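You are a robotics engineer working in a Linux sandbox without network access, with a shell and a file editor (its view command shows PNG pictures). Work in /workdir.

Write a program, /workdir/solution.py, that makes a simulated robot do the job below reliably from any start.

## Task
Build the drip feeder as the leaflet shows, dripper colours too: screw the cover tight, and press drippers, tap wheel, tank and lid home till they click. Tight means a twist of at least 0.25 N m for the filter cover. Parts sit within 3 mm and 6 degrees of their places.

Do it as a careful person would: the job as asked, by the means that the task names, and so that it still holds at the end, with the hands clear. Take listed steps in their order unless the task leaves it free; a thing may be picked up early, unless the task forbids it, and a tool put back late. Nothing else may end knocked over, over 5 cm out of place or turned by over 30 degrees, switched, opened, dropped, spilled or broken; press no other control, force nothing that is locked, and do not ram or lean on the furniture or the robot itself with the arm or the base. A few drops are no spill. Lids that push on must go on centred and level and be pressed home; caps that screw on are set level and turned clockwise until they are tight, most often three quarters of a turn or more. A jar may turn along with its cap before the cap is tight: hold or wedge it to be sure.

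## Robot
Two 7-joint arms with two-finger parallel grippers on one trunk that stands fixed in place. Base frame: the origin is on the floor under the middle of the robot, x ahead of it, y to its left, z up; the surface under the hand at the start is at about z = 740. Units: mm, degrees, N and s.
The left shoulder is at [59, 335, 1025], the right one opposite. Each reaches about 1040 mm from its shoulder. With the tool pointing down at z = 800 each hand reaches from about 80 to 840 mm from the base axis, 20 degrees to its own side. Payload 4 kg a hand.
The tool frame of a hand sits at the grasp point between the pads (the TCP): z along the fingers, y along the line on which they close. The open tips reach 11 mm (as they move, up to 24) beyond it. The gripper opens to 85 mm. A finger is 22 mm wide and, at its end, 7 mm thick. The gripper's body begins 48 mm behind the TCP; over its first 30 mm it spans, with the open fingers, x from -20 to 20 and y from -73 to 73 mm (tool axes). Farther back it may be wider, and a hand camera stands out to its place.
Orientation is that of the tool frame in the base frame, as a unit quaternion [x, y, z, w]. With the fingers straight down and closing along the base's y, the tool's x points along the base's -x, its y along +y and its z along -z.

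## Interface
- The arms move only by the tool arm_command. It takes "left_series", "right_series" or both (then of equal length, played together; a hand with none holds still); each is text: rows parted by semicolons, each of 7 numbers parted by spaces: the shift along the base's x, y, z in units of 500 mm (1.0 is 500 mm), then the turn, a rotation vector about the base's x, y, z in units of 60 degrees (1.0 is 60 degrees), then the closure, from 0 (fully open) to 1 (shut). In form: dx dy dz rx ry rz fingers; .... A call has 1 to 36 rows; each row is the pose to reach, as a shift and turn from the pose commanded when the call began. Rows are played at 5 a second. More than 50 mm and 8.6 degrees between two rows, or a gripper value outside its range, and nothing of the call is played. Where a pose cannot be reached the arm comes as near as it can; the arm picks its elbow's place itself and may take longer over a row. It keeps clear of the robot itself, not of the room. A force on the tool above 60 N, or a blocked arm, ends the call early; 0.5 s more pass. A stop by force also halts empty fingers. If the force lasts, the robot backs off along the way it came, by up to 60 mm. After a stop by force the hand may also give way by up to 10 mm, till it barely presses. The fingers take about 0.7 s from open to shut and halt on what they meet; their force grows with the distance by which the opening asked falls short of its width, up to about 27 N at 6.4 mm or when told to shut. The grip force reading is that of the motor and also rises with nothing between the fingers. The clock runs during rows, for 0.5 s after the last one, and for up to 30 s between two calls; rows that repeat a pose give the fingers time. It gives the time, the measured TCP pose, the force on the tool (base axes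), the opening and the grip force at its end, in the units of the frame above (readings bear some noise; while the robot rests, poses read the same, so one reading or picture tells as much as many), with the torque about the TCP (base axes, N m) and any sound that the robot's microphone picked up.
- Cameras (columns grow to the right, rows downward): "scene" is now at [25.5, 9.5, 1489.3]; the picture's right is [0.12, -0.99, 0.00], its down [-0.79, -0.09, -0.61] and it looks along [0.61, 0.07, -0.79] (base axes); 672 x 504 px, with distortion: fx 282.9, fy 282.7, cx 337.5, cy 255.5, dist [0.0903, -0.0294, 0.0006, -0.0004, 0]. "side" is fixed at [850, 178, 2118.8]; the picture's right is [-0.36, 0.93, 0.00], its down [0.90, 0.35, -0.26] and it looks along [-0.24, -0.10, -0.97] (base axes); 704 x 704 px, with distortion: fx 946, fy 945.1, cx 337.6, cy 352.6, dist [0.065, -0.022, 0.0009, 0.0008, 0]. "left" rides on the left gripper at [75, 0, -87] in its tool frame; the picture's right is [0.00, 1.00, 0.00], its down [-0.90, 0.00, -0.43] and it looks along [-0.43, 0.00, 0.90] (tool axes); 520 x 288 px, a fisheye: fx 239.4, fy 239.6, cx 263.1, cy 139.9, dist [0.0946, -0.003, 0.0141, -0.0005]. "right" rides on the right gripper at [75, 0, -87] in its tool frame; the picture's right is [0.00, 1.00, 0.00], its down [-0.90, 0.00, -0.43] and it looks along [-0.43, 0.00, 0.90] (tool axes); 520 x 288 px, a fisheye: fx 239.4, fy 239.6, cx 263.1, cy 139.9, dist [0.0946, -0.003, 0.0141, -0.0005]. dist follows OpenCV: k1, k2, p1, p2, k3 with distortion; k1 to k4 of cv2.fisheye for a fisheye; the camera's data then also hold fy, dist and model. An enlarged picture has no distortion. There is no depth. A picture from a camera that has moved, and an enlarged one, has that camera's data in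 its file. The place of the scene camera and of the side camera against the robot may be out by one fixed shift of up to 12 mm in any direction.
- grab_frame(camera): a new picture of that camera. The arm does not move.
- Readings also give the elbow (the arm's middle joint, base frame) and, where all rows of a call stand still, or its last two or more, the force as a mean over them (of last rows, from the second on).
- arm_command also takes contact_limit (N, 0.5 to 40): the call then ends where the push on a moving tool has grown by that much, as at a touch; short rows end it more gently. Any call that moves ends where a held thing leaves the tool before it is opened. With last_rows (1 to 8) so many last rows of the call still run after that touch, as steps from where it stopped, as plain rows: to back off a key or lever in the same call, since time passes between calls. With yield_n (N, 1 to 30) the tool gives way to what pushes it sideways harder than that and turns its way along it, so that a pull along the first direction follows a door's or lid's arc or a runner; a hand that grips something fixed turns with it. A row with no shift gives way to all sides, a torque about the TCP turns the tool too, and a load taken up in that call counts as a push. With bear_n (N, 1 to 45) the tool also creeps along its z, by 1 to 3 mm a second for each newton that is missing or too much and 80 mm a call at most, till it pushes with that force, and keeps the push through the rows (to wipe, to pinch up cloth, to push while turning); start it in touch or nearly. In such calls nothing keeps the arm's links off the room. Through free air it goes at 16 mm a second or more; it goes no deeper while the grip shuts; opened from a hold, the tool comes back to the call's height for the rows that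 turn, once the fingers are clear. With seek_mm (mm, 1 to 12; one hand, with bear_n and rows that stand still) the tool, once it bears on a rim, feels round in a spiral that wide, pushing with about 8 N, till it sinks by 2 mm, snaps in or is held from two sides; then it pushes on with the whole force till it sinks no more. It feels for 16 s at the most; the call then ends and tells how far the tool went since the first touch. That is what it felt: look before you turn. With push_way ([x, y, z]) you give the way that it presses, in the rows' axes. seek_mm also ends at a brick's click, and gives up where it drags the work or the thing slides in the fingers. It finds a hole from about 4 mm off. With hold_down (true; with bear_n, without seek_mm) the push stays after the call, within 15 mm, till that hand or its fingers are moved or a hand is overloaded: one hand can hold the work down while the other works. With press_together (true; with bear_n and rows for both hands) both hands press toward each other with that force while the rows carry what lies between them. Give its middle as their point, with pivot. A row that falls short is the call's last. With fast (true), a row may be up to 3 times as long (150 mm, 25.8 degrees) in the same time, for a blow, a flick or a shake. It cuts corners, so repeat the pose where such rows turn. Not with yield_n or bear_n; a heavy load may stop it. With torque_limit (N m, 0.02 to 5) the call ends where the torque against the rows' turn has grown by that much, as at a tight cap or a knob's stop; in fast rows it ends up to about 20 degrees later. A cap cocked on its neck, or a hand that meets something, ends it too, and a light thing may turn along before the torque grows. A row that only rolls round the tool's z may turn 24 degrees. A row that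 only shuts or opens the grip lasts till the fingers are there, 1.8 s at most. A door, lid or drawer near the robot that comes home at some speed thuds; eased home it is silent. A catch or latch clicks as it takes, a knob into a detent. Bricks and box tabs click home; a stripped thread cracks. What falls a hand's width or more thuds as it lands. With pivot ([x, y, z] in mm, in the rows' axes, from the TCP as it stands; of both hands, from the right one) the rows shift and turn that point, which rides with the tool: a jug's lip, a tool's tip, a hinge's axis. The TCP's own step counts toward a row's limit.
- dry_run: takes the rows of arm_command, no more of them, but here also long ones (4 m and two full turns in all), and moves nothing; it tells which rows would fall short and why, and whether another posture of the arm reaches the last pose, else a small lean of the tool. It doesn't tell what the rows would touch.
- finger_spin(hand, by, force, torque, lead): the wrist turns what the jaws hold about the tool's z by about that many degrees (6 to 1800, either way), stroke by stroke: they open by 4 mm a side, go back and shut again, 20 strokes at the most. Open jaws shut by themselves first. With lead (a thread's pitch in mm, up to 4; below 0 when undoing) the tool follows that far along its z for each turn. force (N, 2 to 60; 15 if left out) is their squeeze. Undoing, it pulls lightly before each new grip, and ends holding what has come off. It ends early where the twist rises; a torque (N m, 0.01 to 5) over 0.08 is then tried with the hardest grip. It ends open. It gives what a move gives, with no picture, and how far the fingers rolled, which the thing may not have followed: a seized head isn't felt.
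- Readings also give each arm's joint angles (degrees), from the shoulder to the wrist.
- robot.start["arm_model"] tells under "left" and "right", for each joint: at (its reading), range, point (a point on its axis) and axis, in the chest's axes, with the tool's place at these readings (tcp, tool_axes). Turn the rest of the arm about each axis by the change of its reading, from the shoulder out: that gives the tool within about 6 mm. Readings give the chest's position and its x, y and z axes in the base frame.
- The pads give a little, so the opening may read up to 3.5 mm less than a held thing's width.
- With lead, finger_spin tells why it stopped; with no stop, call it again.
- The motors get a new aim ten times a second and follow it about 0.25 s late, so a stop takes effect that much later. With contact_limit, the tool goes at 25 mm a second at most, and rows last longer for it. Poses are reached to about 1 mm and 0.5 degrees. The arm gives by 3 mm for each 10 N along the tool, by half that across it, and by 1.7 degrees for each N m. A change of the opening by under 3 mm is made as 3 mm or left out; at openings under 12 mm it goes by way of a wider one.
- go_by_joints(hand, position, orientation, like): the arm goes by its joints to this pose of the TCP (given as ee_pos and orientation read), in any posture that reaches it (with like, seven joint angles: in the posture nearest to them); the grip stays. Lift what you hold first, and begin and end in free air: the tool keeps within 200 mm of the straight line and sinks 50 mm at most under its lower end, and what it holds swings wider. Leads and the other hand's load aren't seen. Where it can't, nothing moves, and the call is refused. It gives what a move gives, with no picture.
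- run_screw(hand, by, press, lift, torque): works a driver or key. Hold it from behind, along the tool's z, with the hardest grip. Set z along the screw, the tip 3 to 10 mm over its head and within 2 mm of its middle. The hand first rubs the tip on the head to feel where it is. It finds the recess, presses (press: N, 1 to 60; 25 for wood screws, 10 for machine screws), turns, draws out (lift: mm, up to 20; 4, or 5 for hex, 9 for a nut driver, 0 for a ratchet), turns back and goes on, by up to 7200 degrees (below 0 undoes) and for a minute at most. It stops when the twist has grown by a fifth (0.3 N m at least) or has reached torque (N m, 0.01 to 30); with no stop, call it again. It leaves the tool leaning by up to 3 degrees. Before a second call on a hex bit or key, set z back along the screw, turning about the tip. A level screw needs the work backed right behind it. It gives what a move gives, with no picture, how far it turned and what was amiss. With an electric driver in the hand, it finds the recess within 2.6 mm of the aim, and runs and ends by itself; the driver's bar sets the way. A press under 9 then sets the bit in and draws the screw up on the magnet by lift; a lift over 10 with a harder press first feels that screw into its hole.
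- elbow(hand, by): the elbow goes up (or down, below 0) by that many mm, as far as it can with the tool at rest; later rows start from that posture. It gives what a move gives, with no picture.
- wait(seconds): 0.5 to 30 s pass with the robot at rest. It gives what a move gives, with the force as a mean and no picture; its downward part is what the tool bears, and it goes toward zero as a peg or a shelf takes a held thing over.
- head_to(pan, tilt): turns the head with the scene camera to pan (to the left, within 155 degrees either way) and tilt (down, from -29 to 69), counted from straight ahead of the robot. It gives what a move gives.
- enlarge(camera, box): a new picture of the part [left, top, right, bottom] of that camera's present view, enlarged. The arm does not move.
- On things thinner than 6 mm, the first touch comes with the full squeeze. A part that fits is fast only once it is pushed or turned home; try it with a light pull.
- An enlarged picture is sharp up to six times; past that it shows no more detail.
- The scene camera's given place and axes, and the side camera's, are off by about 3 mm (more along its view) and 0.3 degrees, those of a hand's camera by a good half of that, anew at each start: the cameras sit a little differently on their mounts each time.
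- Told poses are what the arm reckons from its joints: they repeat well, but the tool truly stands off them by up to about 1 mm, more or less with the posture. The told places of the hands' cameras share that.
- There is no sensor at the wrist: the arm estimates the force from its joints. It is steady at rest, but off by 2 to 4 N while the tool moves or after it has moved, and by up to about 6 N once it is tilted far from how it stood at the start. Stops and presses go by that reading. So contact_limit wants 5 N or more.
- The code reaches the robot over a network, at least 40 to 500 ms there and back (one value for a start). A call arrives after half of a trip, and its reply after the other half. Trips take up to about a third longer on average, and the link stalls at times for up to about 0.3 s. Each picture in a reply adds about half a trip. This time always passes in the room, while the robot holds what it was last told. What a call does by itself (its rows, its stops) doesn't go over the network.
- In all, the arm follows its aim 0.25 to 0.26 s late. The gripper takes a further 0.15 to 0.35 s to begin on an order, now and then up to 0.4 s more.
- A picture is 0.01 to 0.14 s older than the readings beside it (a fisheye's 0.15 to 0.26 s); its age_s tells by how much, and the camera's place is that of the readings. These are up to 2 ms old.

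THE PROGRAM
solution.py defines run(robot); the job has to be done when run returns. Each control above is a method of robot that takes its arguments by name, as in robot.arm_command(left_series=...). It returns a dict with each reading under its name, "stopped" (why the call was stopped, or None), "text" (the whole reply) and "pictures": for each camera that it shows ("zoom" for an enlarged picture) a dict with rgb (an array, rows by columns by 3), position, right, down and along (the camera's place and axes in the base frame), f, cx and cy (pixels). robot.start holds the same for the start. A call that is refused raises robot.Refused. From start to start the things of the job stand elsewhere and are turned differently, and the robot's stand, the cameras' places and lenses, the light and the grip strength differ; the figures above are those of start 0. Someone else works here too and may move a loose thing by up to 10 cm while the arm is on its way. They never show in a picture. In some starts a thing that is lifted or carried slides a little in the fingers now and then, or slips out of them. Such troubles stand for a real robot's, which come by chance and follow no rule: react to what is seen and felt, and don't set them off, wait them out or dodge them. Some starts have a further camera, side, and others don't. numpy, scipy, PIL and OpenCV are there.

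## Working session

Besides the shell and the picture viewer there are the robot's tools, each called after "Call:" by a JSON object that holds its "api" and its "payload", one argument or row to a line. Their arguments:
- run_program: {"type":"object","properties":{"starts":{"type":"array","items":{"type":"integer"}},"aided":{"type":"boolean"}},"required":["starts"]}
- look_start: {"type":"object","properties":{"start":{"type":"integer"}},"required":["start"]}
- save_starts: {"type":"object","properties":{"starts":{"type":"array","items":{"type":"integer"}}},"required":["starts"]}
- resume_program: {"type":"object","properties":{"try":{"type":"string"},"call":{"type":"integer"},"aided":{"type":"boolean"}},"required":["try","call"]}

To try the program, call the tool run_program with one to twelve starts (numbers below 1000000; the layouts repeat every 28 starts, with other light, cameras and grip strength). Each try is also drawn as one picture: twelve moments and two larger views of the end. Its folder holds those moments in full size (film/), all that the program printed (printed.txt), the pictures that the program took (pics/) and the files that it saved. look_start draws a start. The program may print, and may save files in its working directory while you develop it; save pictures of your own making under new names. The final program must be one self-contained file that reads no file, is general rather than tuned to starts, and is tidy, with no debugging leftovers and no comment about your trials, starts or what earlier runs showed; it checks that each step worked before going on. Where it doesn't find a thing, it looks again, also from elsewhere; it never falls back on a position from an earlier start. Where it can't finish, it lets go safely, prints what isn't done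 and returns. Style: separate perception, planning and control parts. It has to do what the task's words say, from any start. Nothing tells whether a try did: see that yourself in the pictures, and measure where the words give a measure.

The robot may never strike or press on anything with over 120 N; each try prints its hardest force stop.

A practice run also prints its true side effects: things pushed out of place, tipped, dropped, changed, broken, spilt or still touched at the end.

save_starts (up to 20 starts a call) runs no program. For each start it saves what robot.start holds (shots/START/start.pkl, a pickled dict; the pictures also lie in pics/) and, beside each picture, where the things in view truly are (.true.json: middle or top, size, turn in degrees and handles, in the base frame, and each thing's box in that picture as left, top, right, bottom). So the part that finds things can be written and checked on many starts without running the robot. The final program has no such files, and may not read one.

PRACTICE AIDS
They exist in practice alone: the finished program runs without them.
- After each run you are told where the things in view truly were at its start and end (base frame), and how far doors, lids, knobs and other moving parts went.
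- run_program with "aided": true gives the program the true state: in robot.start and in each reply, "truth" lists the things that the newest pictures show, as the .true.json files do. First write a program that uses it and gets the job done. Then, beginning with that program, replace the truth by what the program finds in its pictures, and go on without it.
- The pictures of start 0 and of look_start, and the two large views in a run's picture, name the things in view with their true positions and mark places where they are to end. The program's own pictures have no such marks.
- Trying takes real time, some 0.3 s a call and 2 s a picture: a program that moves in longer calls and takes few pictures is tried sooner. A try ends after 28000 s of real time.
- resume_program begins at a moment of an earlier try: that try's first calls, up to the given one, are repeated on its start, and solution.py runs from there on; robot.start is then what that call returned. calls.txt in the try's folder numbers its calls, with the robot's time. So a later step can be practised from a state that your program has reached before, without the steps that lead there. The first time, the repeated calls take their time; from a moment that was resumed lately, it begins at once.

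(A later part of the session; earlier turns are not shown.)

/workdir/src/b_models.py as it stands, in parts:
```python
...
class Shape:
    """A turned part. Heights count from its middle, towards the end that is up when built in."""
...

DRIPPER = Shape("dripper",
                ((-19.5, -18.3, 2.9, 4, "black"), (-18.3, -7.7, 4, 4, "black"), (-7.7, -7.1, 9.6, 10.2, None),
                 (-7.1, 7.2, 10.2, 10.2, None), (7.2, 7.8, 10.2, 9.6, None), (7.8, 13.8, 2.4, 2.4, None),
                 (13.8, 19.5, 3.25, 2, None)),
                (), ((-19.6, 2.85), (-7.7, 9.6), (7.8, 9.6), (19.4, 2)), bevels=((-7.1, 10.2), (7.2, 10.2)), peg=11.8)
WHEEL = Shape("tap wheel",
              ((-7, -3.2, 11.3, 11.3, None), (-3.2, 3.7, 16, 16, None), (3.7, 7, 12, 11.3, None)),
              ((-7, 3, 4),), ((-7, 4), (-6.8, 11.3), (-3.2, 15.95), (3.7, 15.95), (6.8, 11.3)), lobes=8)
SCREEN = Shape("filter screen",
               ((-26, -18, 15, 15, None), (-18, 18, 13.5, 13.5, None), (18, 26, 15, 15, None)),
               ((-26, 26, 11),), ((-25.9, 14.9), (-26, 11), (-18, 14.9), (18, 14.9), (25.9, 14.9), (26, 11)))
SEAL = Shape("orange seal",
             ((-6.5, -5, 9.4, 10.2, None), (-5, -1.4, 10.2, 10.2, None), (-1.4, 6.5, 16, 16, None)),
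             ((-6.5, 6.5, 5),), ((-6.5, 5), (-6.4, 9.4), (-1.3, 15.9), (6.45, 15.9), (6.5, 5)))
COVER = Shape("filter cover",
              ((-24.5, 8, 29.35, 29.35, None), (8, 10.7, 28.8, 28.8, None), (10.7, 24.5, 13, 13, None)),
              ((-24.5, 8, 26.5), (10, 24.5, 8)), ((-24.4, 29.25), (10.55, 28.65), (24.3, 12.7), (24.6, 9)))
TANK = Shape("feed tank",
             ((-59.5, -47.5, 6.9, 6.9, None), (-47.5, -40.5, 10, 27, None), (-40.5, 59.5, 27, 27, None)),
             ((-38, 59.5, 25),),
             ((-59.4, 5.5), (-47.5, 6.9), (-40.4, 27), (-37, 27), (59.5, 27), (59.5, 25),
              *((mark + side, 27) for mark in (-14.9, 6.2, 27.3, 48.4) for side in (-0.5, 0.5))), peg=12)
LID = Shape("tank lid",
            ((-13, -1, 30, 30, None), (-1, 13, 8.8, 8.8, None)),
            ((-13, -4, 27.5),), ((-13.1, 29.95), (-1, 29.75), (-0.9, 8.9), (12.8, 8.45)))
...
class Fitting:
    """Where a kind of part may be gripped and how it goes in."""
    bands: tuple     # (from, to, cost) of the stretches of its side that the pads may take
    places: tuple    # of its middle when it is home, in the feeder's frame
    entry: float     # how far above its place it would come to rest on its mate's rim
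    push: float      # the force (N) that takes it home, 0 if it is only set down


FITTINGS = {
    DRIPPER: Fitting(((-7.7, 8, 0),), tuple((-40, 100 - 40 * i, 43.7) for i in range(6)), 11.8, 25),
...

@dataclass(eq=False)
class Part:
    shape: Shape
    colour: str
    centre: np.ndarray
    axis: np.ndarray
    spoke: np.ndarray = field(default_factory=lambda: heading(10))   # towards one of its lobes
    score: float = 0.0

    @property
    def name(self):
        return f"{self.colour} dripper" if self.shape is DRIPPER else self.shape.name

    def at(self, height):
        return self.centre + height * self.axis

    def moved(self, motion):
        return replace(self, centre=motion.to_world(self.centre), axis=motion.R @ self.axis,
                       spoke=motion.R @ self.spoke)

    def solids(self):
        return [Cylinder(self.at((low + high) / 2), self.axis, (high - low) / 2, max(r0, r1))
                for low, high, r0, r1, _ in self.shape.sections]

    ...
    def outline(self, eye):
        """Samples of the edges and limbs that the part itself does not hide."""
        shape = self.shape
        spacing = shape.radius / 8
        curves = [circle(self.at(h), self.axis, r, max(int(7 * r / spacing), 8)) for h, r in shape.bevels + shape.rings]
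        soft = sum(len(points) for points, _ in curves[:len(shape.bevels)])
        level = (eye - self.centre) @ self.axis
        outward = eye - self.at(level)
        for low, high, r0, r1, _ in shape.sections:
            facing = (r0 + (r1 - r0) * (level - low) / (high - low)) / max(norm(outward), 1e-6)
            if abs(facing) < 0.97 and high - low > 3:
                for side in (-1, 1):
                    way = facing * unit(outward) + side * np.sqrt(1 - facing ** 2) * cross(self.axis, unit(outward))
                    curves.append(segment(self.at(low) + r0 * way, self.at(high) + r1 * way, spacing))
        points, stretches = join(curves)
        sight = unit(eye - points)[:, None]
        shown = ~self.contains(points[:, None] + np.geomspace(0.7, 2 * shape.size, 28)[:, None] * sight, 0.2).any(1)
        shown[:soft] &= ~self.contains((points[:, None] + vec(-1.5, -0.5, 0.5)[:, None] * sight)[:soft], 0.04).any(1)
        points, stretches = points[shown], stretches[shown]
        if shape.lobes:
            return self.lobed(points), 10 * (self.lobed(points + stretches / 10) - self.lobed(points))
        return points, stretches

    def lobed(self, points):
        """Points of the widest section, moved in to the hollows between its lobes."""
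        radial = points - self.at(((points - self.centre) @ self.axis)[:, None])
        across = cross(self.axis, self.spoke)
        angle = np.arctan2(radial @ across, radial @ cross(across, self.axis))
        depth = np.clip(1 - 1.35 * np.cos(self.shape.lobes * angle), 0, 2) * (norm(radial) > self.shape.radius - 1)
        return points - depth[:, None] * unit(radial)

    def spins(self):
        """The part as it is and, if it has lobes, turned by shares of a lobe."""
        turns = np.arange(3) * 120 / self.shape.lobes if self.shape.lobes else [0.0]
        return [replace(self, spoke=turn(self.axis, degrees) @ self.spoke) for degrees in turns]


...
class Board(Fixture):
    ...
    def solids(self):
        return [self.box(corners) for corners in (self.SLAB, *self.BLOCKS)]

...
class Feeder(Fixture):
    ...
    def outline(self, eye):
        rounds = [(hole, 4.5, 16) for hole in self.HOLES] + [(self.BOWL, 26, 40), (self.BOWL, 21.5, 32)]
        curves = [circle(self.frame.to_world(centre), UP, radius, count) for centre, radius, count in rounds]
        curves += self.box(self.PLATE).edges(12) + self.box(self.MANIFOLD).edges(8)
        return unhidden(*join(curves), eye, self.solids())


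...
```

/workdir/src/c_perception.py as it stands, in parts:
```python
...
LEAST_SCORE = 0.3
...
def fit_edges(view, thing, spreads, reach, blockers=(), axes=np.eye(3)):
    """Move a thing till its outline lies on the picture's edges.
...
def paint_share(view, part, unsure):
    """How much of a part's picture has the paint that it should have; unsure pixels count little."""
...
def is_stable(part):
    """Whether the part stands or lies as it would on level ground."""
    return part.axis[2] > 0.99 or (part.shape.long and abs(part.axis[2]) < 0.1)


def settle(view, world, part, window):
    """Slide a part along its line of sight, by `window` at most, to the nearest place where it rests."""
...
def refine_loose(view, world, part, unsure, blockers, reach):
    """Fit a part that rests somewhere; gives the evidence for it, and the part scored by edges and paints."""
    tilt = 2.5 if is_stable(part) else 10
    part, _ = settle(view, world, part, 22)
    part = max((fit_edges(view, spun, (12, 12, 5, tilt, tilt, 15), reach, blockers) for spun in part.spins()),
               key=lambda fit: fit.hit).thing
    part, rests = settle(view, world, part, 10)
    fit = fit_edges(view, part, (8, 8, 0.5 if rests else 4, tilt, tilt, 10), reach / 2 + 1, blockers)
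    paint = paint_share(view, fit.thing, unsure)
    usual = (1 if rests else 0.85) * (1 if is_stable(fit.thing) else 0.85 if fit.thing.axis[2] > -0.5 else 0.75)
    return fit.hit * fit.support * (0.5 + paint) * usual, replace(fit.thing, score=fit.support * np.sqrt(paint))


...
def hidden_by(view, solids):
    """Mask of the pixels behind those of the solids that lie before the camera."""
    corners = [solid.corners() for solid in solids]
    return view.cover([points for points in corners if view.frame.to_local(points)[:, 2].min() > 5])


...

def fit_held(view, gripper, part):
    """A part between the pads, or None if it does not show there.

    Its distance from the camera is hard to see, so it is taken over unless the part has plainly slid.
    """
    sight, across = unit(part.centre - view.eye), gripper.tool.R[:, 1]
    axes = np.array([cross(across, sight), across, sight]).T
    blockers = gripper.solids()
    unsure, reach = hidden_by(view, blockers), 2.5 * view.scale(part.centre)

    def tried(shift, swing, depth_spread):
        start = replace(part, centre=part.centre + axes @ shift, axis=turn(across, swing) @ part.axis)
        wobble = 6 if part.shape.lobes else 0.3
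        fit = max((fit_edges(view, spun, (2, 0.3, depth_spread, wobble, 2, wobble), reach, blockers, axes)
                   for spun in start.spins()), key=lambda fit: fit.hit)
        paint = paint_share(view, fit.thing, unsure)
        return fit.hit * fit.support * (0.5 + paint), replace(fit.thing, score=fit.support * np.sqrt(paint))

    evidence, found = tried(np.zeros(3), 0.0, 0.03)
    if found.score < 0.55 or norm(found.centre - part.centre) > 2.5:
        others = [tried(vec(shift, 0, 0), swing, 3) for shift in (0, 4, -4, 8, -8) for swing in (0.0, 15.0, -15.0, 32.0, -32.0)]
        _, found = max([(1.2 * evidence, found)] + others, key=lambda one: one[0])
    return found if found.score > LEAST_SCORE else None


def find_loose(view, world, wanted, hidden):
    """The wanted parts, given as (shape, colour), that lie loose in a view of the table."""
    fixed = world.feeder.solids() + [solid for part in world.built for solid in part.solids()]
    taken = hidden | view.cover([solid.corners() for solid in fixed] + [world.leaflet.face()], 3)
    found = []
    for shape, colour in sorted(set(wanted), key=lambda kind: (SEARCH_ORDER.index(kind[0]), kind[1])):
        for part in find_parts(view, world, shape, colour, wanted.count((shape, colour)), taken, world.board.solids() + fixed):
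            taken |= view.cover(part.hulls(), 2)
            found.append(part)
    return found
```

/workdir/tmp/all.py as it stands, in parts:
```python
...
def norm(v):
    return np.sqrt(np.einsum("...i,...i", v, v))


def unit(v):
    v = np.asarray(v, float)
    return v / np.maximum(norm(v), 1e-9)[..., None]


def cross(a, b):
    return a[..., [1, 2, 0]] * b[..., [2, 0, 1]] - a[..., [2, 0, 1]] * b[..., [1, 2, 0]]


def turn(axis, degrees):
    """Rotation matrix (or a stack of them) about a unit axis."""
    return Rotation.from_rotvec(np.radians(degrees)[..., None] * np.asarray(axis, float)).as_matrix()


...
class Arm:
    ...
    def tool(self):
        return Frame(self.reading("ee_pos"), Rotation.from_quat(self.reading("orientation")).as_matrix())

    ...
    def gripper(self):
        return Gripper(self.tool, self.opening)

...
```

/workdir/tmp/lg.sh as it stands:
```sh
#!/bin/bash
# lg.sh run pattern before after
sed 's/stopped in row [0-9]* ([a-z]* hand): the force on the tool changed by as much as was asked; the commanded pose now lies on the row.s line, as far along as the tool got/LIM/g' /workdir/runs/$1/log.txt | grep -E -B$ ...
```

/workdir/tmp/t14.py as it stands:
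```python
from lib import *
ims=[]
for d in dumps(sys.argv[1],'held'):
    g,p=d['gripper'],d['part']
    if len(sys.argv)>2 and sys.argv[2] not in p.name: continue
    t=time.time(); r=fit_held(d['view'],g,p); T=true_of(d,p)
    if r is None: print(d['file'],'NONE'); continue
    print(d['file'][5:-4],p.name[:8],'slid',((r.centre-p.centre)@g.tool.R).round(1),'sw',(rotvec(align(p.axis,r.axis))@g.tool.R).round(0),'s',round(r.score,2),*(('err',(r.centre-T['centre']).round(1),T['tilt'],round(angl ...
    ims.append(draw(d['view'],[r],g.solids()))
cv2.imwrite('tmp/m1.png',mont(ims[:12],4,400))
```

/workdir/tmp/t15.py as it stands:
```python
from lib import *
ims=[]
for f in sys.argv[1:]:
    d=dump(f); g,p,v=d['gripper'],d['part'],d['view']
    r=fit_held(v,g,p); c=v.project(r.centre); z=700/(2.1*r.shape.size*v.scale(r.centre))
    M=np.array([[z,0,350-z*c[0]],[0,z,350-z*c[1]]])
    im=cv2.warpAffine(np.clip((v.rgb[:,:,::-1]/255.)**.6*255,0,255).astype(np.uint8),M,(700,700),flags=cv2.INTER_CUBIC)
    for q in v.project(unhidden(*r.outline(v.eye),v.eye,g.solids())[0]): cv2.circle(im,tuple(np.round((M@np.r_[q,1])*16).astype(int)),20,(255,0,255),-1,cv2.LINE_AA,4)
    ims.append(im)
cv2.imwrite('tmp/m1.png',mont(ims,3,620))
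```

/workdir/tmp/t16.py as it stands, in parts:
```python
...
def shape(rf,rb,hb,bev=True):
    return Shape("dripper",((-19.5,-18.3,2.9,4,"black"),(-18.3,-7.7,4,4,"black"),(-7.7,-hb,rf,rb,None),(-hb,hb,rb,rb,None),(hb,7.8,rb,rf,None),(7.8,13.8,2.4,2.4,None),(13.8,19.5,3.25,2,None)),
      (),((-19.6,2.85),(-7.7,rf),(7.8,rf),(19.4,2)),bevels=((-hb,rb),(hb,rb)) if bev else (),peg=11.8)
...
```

```bash
cd /workdir
export OMP_NUM_THREADS=1 OPENBLAS_NUM_THREADS=1 && python3 - <<'E'
s=open('src/b_models.py').read()
def rep(a,b,n=1):
    global s
    assert s.count(a)>=1,a
    s=s.replace(a,b)
old=s[s.index('DRIPPER = Shape("dripper"'):s.index('WHEEL = Shape(')]
rep(old,'''DRIPPER = Shape("dripper",
                ((-19.5, -18.3, 2.9, 4, "black"), (-18.3, -7.7, 4, 4, "black"), (-7.7, -7.1, 9.65, 10.25, None),
                 (-7.1, 7.2, 10.25, 10.25, None), (7.2, 7.8, 10.25, 9.65, None), (7.8, 13.8, 2.4, 2.4, None),
                 (13.8, 19.5, 3.25, 2, None)),
                (), ((-19.6, 2.85), (-7.7, 9.65), (7.8, 9.65), (19.4, 2)),
                bevels=((-7.1, 10.25), (7.2, 10.25)), peg=11.8)
''')
old=s[s.index('SEAL = Shape('):s.index('COVER = Shape(')]
rep(old,'''SEAL = Shape("orange seal",
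             ((-6.5, -5, 9.4, 10.2, None), (-5, -1.4, 10.2, 10.2, None), (-1.4, 5.7, 16, 16, None),
              (5.7, 6.5, 16, 15.3, None)),
             ((-6.5, 6.5, 5),), ((-6.5, 5), (-6.4, 9.4), (-1.3, 15.9), (6.5, 15.3), (6.5, 5)), bevels=((5.7, 16),))
''')
old=s[s.index('FITTINGS = {'):s.index('@dataclass(eq=False)\nclass Part')]
rep(old,'''FITTINGS = {   # in the leaflet's order
    DRIPPER: Fitting(((-7.7, 7.8, 0),), tuple((-40, 100 - 40 * i, 43.7) for i in range(6)), 11.8, push=25),
    WHEEL: Fitting(((-3.2, 3.7, 0),), ((35, -60, 47),), 10, push=25),
    SCREEN: Fitting(((18, 26, 0),), ((35, 45, 42),), 44),
    SEAL: Fitting(((-1.4, 6.5, 0),), ((35, 45, 69.4),), 5.1, squeeze=5),
    COVER: Fitting(((-10, 8, 0), (10.7, 24.5, 1)), ((35, 45, 70),), 14.5, thread=9.3),
    TANK: Fitting(((-25, 5, 0.3), (-5, 25, 0), (15, 45, 0.3)), ((35, 45, 141),), 13, push=25),
    LID: Fitting(((-1, 13, 0), (-13, -1, 1)), ((35, 45, 204),), 9.5, push=25),
}


''')
rep('''    push: float      # the force (N) that takes it home, 0 if it is only set down
''','''    push: float = 0.0      # the force (N) that clicks it home
    thread: float = 0.0    # how far it is screwed down
    squeeze: float = 90.0  # by how much the fingers are asked to close on it
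''')
rep('''    bands: tuple     # (from, to, cost) of the stretches of its side that the pads may take
    places: tuple    # of its middle when it is home, in the feeder's frame
    entry: float     # how far''','''    bands: tuple           # (from, to, cost) of the stretches of its side that the pads may take
    places: tuple          # of its middle when it is home, in the feeder's frame
    entry: float           # how far''')
rep('''    score: float = 0.0

    @property
    def name(self):''','''    score: float = 0.0
    squash: np.ndarray = field(default_factory=lambda: np.zeros(3))  # the share of its width that it gives

    @property
    def kind(self):
        return self.shape, self.colour

    @property
    def name(self):''')
rep('''                       spoke=motion.R @ self.spoke)''','''                       spoke=motion.R @ self.spoke, squash=motion.R @ self.squash)''')
old=s[s.index('        points, stretches = points[shown], stretches[shown]\n        if shape.lobes'):s.index('    def spins(self)')]
rep(old,'''        points, stretches = points[shown], stretches[shown]
        return self.deformed(points), 10 * (self.deformed(points + stretches / 10) - self.deformed(points))

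    def deformed(self, points):
        """Points of the turned shape, moved in to the hollows between its lobes and by its squash."""
        radial = points - self.at(((points - self.centre) @ self.axis)[:, None])
        across = cross(self.axis, self.spoke)
        angle = np.arctan2(radial @ across, radial @ cross(across, self.axis))
        depth = np.clip(1 - 1.35 * np.cos(self.shape.lobes * angle), 0, 2) * (norm(radial) > self.shape.radius - 1)
        return points - depth[:, None] * unit(radial) - np.outer(radial @ unit(self.squash), self.squash)

''')
rep('''[(self.BOWL, 26, 40), (self.BOWL, 21.5, 32)]
''','''[(self.BOWL, 26, 40), (self.BOWL, 21.5, 32)]
''')
open('src/b_models.py','w').write(s)

s=open('src/c_perception.py').read()
old=s[s.index('def fit_held('):s.index('def find_loose(')]
rep(old,'''def fit_held(view, gripper, part):
    """A part between the pads, where it was or where it has slid to; None if it does not show there."""
    sight, across = unit(part.centre - view.eye), gripper.tool.R[:, 1]
    axes = np.array([cross(across, sight), across, sight]).T
    blockers, scale = gripper.solids(), view.scale(part.centre)
    unsure = hidden_by(view, blockers)
    if part.shape is SEAL:
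        part = replace(part, squash=across * max(1 - gripper.opening / 2 / SEAL.radius, 0))

    def tried(shift, swing):
        start = replace(part, centre=part.centre + axes[:, 0] * shift, axis=turn(across, swing) @ part.axis)
        wobble = 6 if part.shape.lobes else 1
        spreads = 2, 0.6, 3, wobble, 3, wobble
        fit = max((fit_edges(view, spun, spreads, 2.5 * scale, blockers, axes) for spun in start.spins()),
                  key=lambda fit: fit.hit)
        fit = fit_edges(view, fit.thing, spreads, scale, blockers, axes)
        paint = paint_share(view, fit.thing, unsure)
        return fit.hit * fit.support * (0.5 + paint), replace(fit.thing, score=fit.support * np.sqrt(paint))

    evidence, found = tried(0, 0.0)
    if found.score < 0.6 or norm(found.centre - part.centre) > 2.5:
        others = [tried(shift, swing) for shift in (0, 4, -4, 8, -8) for swing in (0.0, 15.0, -15.0, 32.0, -32.0)]
        _, found = max([(1.1 * evidence, found)] + others, key=lambda one: one[0])
    return replace(found, squash=np.zeros(3)) if found.score > LEAST_SCORE else None


''')
rep('''    part, rests = settle(view, world, part, 10)
    fit = fit_edges(view, part, (8, 8, 0.5 if rests else 4, tilt, tilt, 10), reach / 2 + 1, blockers)
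''','''    if is_stable(part):
        part, tilt = replace(part, axis=unit(part.axis * (UP if part.axis[2] > 0.5 else 1 - UP))), 0.2
    part, rests = settle(view, world, part, 10)
    fit = fit_edges(view, part, (8, 8, 0.5 if rests else 4, tilt, tilt, 10), reach / 2 + 1, blockers)
''')
open('src/c_perception.py','w').write(s)
E
python3 tmp/t14.py '011_start*'; sed -i 's/r=fit_held(v,g,p); c=/r=fit_held(v,g,p); r=replace(r,squash=g.tool.R[:,1]*(1-g.opening\/32)) if r.shape is SEAL else r; c=/' tmp/t15.py; grep -n 'held' runs/011_start4/log.txt | tail -12 | cut -c1-14 | tr '\n' ' '
```

```text
011_start14/d002 red drip slid [-0.1 -0.4  0.6] sw [ 0. -1.  0.] s 0.78 err [1.  0.5 0.6] 0 1 0.1
011_start14/d003 red drip slid [ 0.7  0.2 -0.7] sw [0. 2. 0.] s 0.81 err [ 0.4 -0.4  1. ] 3 2 0.1
011_start14/d007 red drip slid [-0.6 -0.5  1. ] sw [-0. -0. -0.] s 0.83 err [ 0.9 -0.7  0.2] 1 1 0.1
011_start14/d008 red drip slid [ 0.8  0.  -1.3] sw [-0.  2. -0.] s 0.85 err [0.9 0.3 0.1] 3 2 0.1
011_start14/d010 green dr slid [-2.6 -1.2  1.9] sw [ 0. -1.  0.] s 0.8 err [-0.1  1.6 -0.7] 1 1 0.5
011_start14/d011 green dr slid [ 1.3 -0.1 -1.8] sw [0. 2. 1.] s 0.83 err [ 0.4  0.8 -0.9] 2 2 0.1
011_start14/d013 blue dri slid [-0.5 -0.1  1.1] sw [-1. -1. -2.] s 0.81 err [0.1 0.6 0.4] 3 3 0.1
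011_start14/d014 blue dri slid [0.2 0.2 0.4] sw [0. 2. 1.] s 0.85 err [0.6 0.6 0.5] 3 2 0.1
011_start14/d020 blue dri slid [-2.6 -0.6  4.6] sw [-0. -0. -0.] s 0.79 err [-0.   0.4  0.1] 2 1 0.6
011_start14/d021 blue dri slid [ 0.9  0.4 -1.1] sw [ 0. -1.  0.] s 0.71 err [-0.4  0.3 -1. ] 1 1 0.1
011_start4/d002 green dr slid [-0.7  0.6  0.9] sw [ 1. -1.  0.] s 0.89 err [-1.3  1.9 -0.9] 3 2 0.1
011_start4/d003 green dr slid [ 0.7 -0.  -1.3] sw [ 0. -2. -0.] s 0.88 err [-0.3  1.5 -0.1] 2 2 0.1
011_start4/d005 red drip slid [-0.4  0.3 -0.8] sw [-0. -1.  0.] s 0.82 err [-0.5  0.5 -1. ] 1 1 0.1
011_start4/d006 red drip slid [ 0.4 -0.   0.2] sw [-0. -1.  0.] s 0.82 err [-0.1  0.4 -1. ] 1 1 0.1
011_start4/d008 blue dri slid [-0.3 -0.4  0.9] sw [1. 1. 1.] s 0.6 err [-0.7  0.9  0.9] 2 1 0.1
011_start4/d009 blue dri slid [ 2.3 -0.3 -3.6] sw [ 0. -1.  1.] s 0.6 err [-0.3  1.7  0.5] 1 1 0.6
011_start4/d013 red drip slid [-2.1  0.7  0.6] sw [ 0. -1.  0.] s 0.78 err [ 0.7  0.3 -0.9] 0 0 0.1
011_start4/d014 red drip slid [ 1.1  0.  -1.2] sw [-0.  2. -0.] s 0.79 err [ 0.6  0.5 -0.7] 2 2 0.1
011_start4/d017 green dr slid [-3.2  0.4  2.4] sw [-0. -1. -0.] s 0.78 err [0.1 0.5 0.5] 1 2 0.6
011_start4/d018 green dr slid [-0.1 -0.1 -0.6] sw [-0. -2. -0.] s 0.77 err [ 0.5  0.4 -0.3] 0 1 0.1
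011_start4/d023 blue dri slid [-1.5 -0.4  1.2] sw [-0. -1. -0.] s 0.58 err [ 0.2  0.8 -0.1] 1 1 0.5
011_start4/d024 blue dri slid [ 1.5 -0.3 -1.2] sw [0. 2. 0.] s 0.55 err [0.2 1.  0. ] 2 1 0.5
011_start4/d028 tap whee slid [-1.5 -0.3  1.2] sw [ 8. -2.  0.] s 0.58 err [-1.5  0.4 -1. ] 8 8 0.9
011_start4/d029 tap whee slid [-1.  -0.   0.9] sw [ 6. -2.  0.] s 0.57 err [-1.4  1.  -0.9] 7 7 0.9
011_start4/d031 filter s slid [-0.9  0.2  0.8] sw [ 2.  0. -0.] s 0.65 err [-0.2  1.  -0.4] 1 2 0.1
011_start4/d032 filter s slid [-0.3 -0.3  0.1] sw [ 0.  0. -0.] s 0.67 err [-0.6  0.8 -0.8] 0 1 0.1
011_start4/d034 orange s slid [ 0.5  0.5 -0.6] sw [-0.  1. -0.] s 0.82 err [-1.8 -0.3  1.1] 1 1 0.1
011_start4/d035 orange s slid [ 4.9 -0.4 -7.9] sw [-1. 27. -0.] s 0.82 err [-0.2 -0.2  2.2] 26 27 0.6
011_start4/d039 filter c slid [-0.9  0.5 -0.5] sw [ 0. -0. -0.] s 0.53 err [-0.4  0.3 -0. ] 0 1 0.5
011_start4/d040 filter c slid [ 0.5  0.5 -0.4] sw [-1.  1.  0.] s 0.58 err [-1.5  0.   0.5] 1 1 0.5
011_start4/d042 feed tan slid [-1.7  0.3 -0.8] sw [ 0. -0.  0.] s 0.61 err [0.3 1.3 0. ] 0 0 0.1
011_start4/d043 feed tan slid [-0.1 -0.6 -0.1] sw [0. 0. 0.] s 0.7 err [0.7 1.1 0.1] 0 0 0.1
011_start4/d046 tank lid slid [-0.3 -0.3  0.7] sw [-1. -1.  0.] s 0.53 err [ 0.4 -0.5 -0.7] 3 2 0.4
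011_start4/d047 tank lid slid [0.1 0.1 0.1] sw [-0. -0. -0.] s 0.52 err [ 0.4 -1.2  0.2] 2 0 0.4
212: d28 held  215: d29 held  236: d31 held  239: d32 held  257: d34 held  260: d35 held  286: d39 held  289: d40 held  309: d42 held  312: d43 held  338: d46 held  341: d47 held  
```

```bash
cd /workdir && export OMP_NUM_THREADS=1 && tmp/lg.sh 011_start4 'd34 held' 9 14 200; python3 tmp/t15.py 011_start4/d028 011_start4/d034 011_start4/d035 011_start4/d031 011_start4/d039 011_start4/d046
```

```text
seated [-0.5  0.2 -2.8] [-0.  0.  1.] 0.88
== orange seal fit left c1.1 at [610.1 176.1 756.9] ax [ 0. -0. -1.] mid [-0.  -0.  22.1] open 48.0 z [ 0. -0. -1.] gz [ 0.  0. -1.] 1.3s
  #248 t478 l 10 p [609.7 175.7 849.3] F [ 1.6 -0.8  0.1] Tz -0.04 o 47.9 g 0.1
 d33 again orange seal moved [-0.3 -2.2 -0. ] ax [-0.01, -0.01, 1.0] s 0.9 err [-1.2 -0.2  0.9] tilt 0/1
  #250 t480 l 3 p [609.3 173.1 806.4] F [ 0.9 -0.6  0.1] Tz 0.19 o 47.9 g 0.0
  #251 t483 l 7 contact_limit=8 p [610.  174.1 779.4] F [ 0.5 -0.8  0.7] Tz 0.06 o 47.9 g 0.0
  #252 t484 l 3 p [610.  174.  779.8] F [ 1.  -0.7  2.3] Tz 0.02 o 29.1 g 8.0
  #253 t486 l 4 p [610.  174.8 824.2] F [ 1.7 -0.6 -0.1] Tz 0.01 o 29.1 g 7.7
  #255 t488 l 7 p [591.3  55.9 871.4] F [1.1 0.4 0.9] Tz 0.05 o 29.1 g 7.5
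 d34 held slid [-5.   0.5  7.2] swung [  0.2 -25.9   0. ] s 0.54 err [ 2.4  3.2 -6.7] tilt 1/26
  mate shift [-0.7 -1.   0. ]
  #257 t491 l 6 p [597.7  61.2 865. ] F [-0.2 -0.8  0.6] Tz 0.17 o 29.1 g 7.8
 d35 held slid [-1.1 -0.3  0.8] swung [-0.4 -0.7 -0.2] s 0.65 err [ 1.   1.  -8.2] tilt 26/1
  mate shift [-0.3  0.6  0. ]
  #259 t493 l 2 p [598.1  63.  861.1] F [-0.2 -0.2  0.5] Tz 0.26 o 29.1 g 7.3
  #260 t495 l 7 contact_limit=6 p [597.2  63.1 846.9] F [0.4 1.  1.5] Tz 0.21 o 29.1 g 7.1
touch [-0.5  0.1 -5.3]
  #261 t497 l 3 p [597.2  63.  846.3] F [0.  0.8 1.1] Tz 0.23 o 38.1 g 0.0
released [-0.5 -0.  -5.9]
  #262 t499 l 6 p [606.3  70.  895.3] F [-1.1  0.4  0.1] Tz 0.06 o 38.1 g 0.2
  #263 t500 l 2 p [606.4  70.5 895. ] F [-1.1  0.4  0.1] Tz 0.06 o 38.1 g 0.0
seated [-1.4 -0.9  2.3] [-0. -0.  1.] 0.68
== filter cover fit left c0.7 at [505.6 364.  772.2] ax [-0. -0. -1.] mid [ 0.  -0.   9.2] open 74.7 z [-0.  -0.3 -1. ] gz [ 0.  0. -1.] 0.7s
  #266 t504 l 11 p [505.4 388.3 847.8] F [ 0.8 -0.6  0.7] Tz 0.05 o 74.8 g 0.0
```

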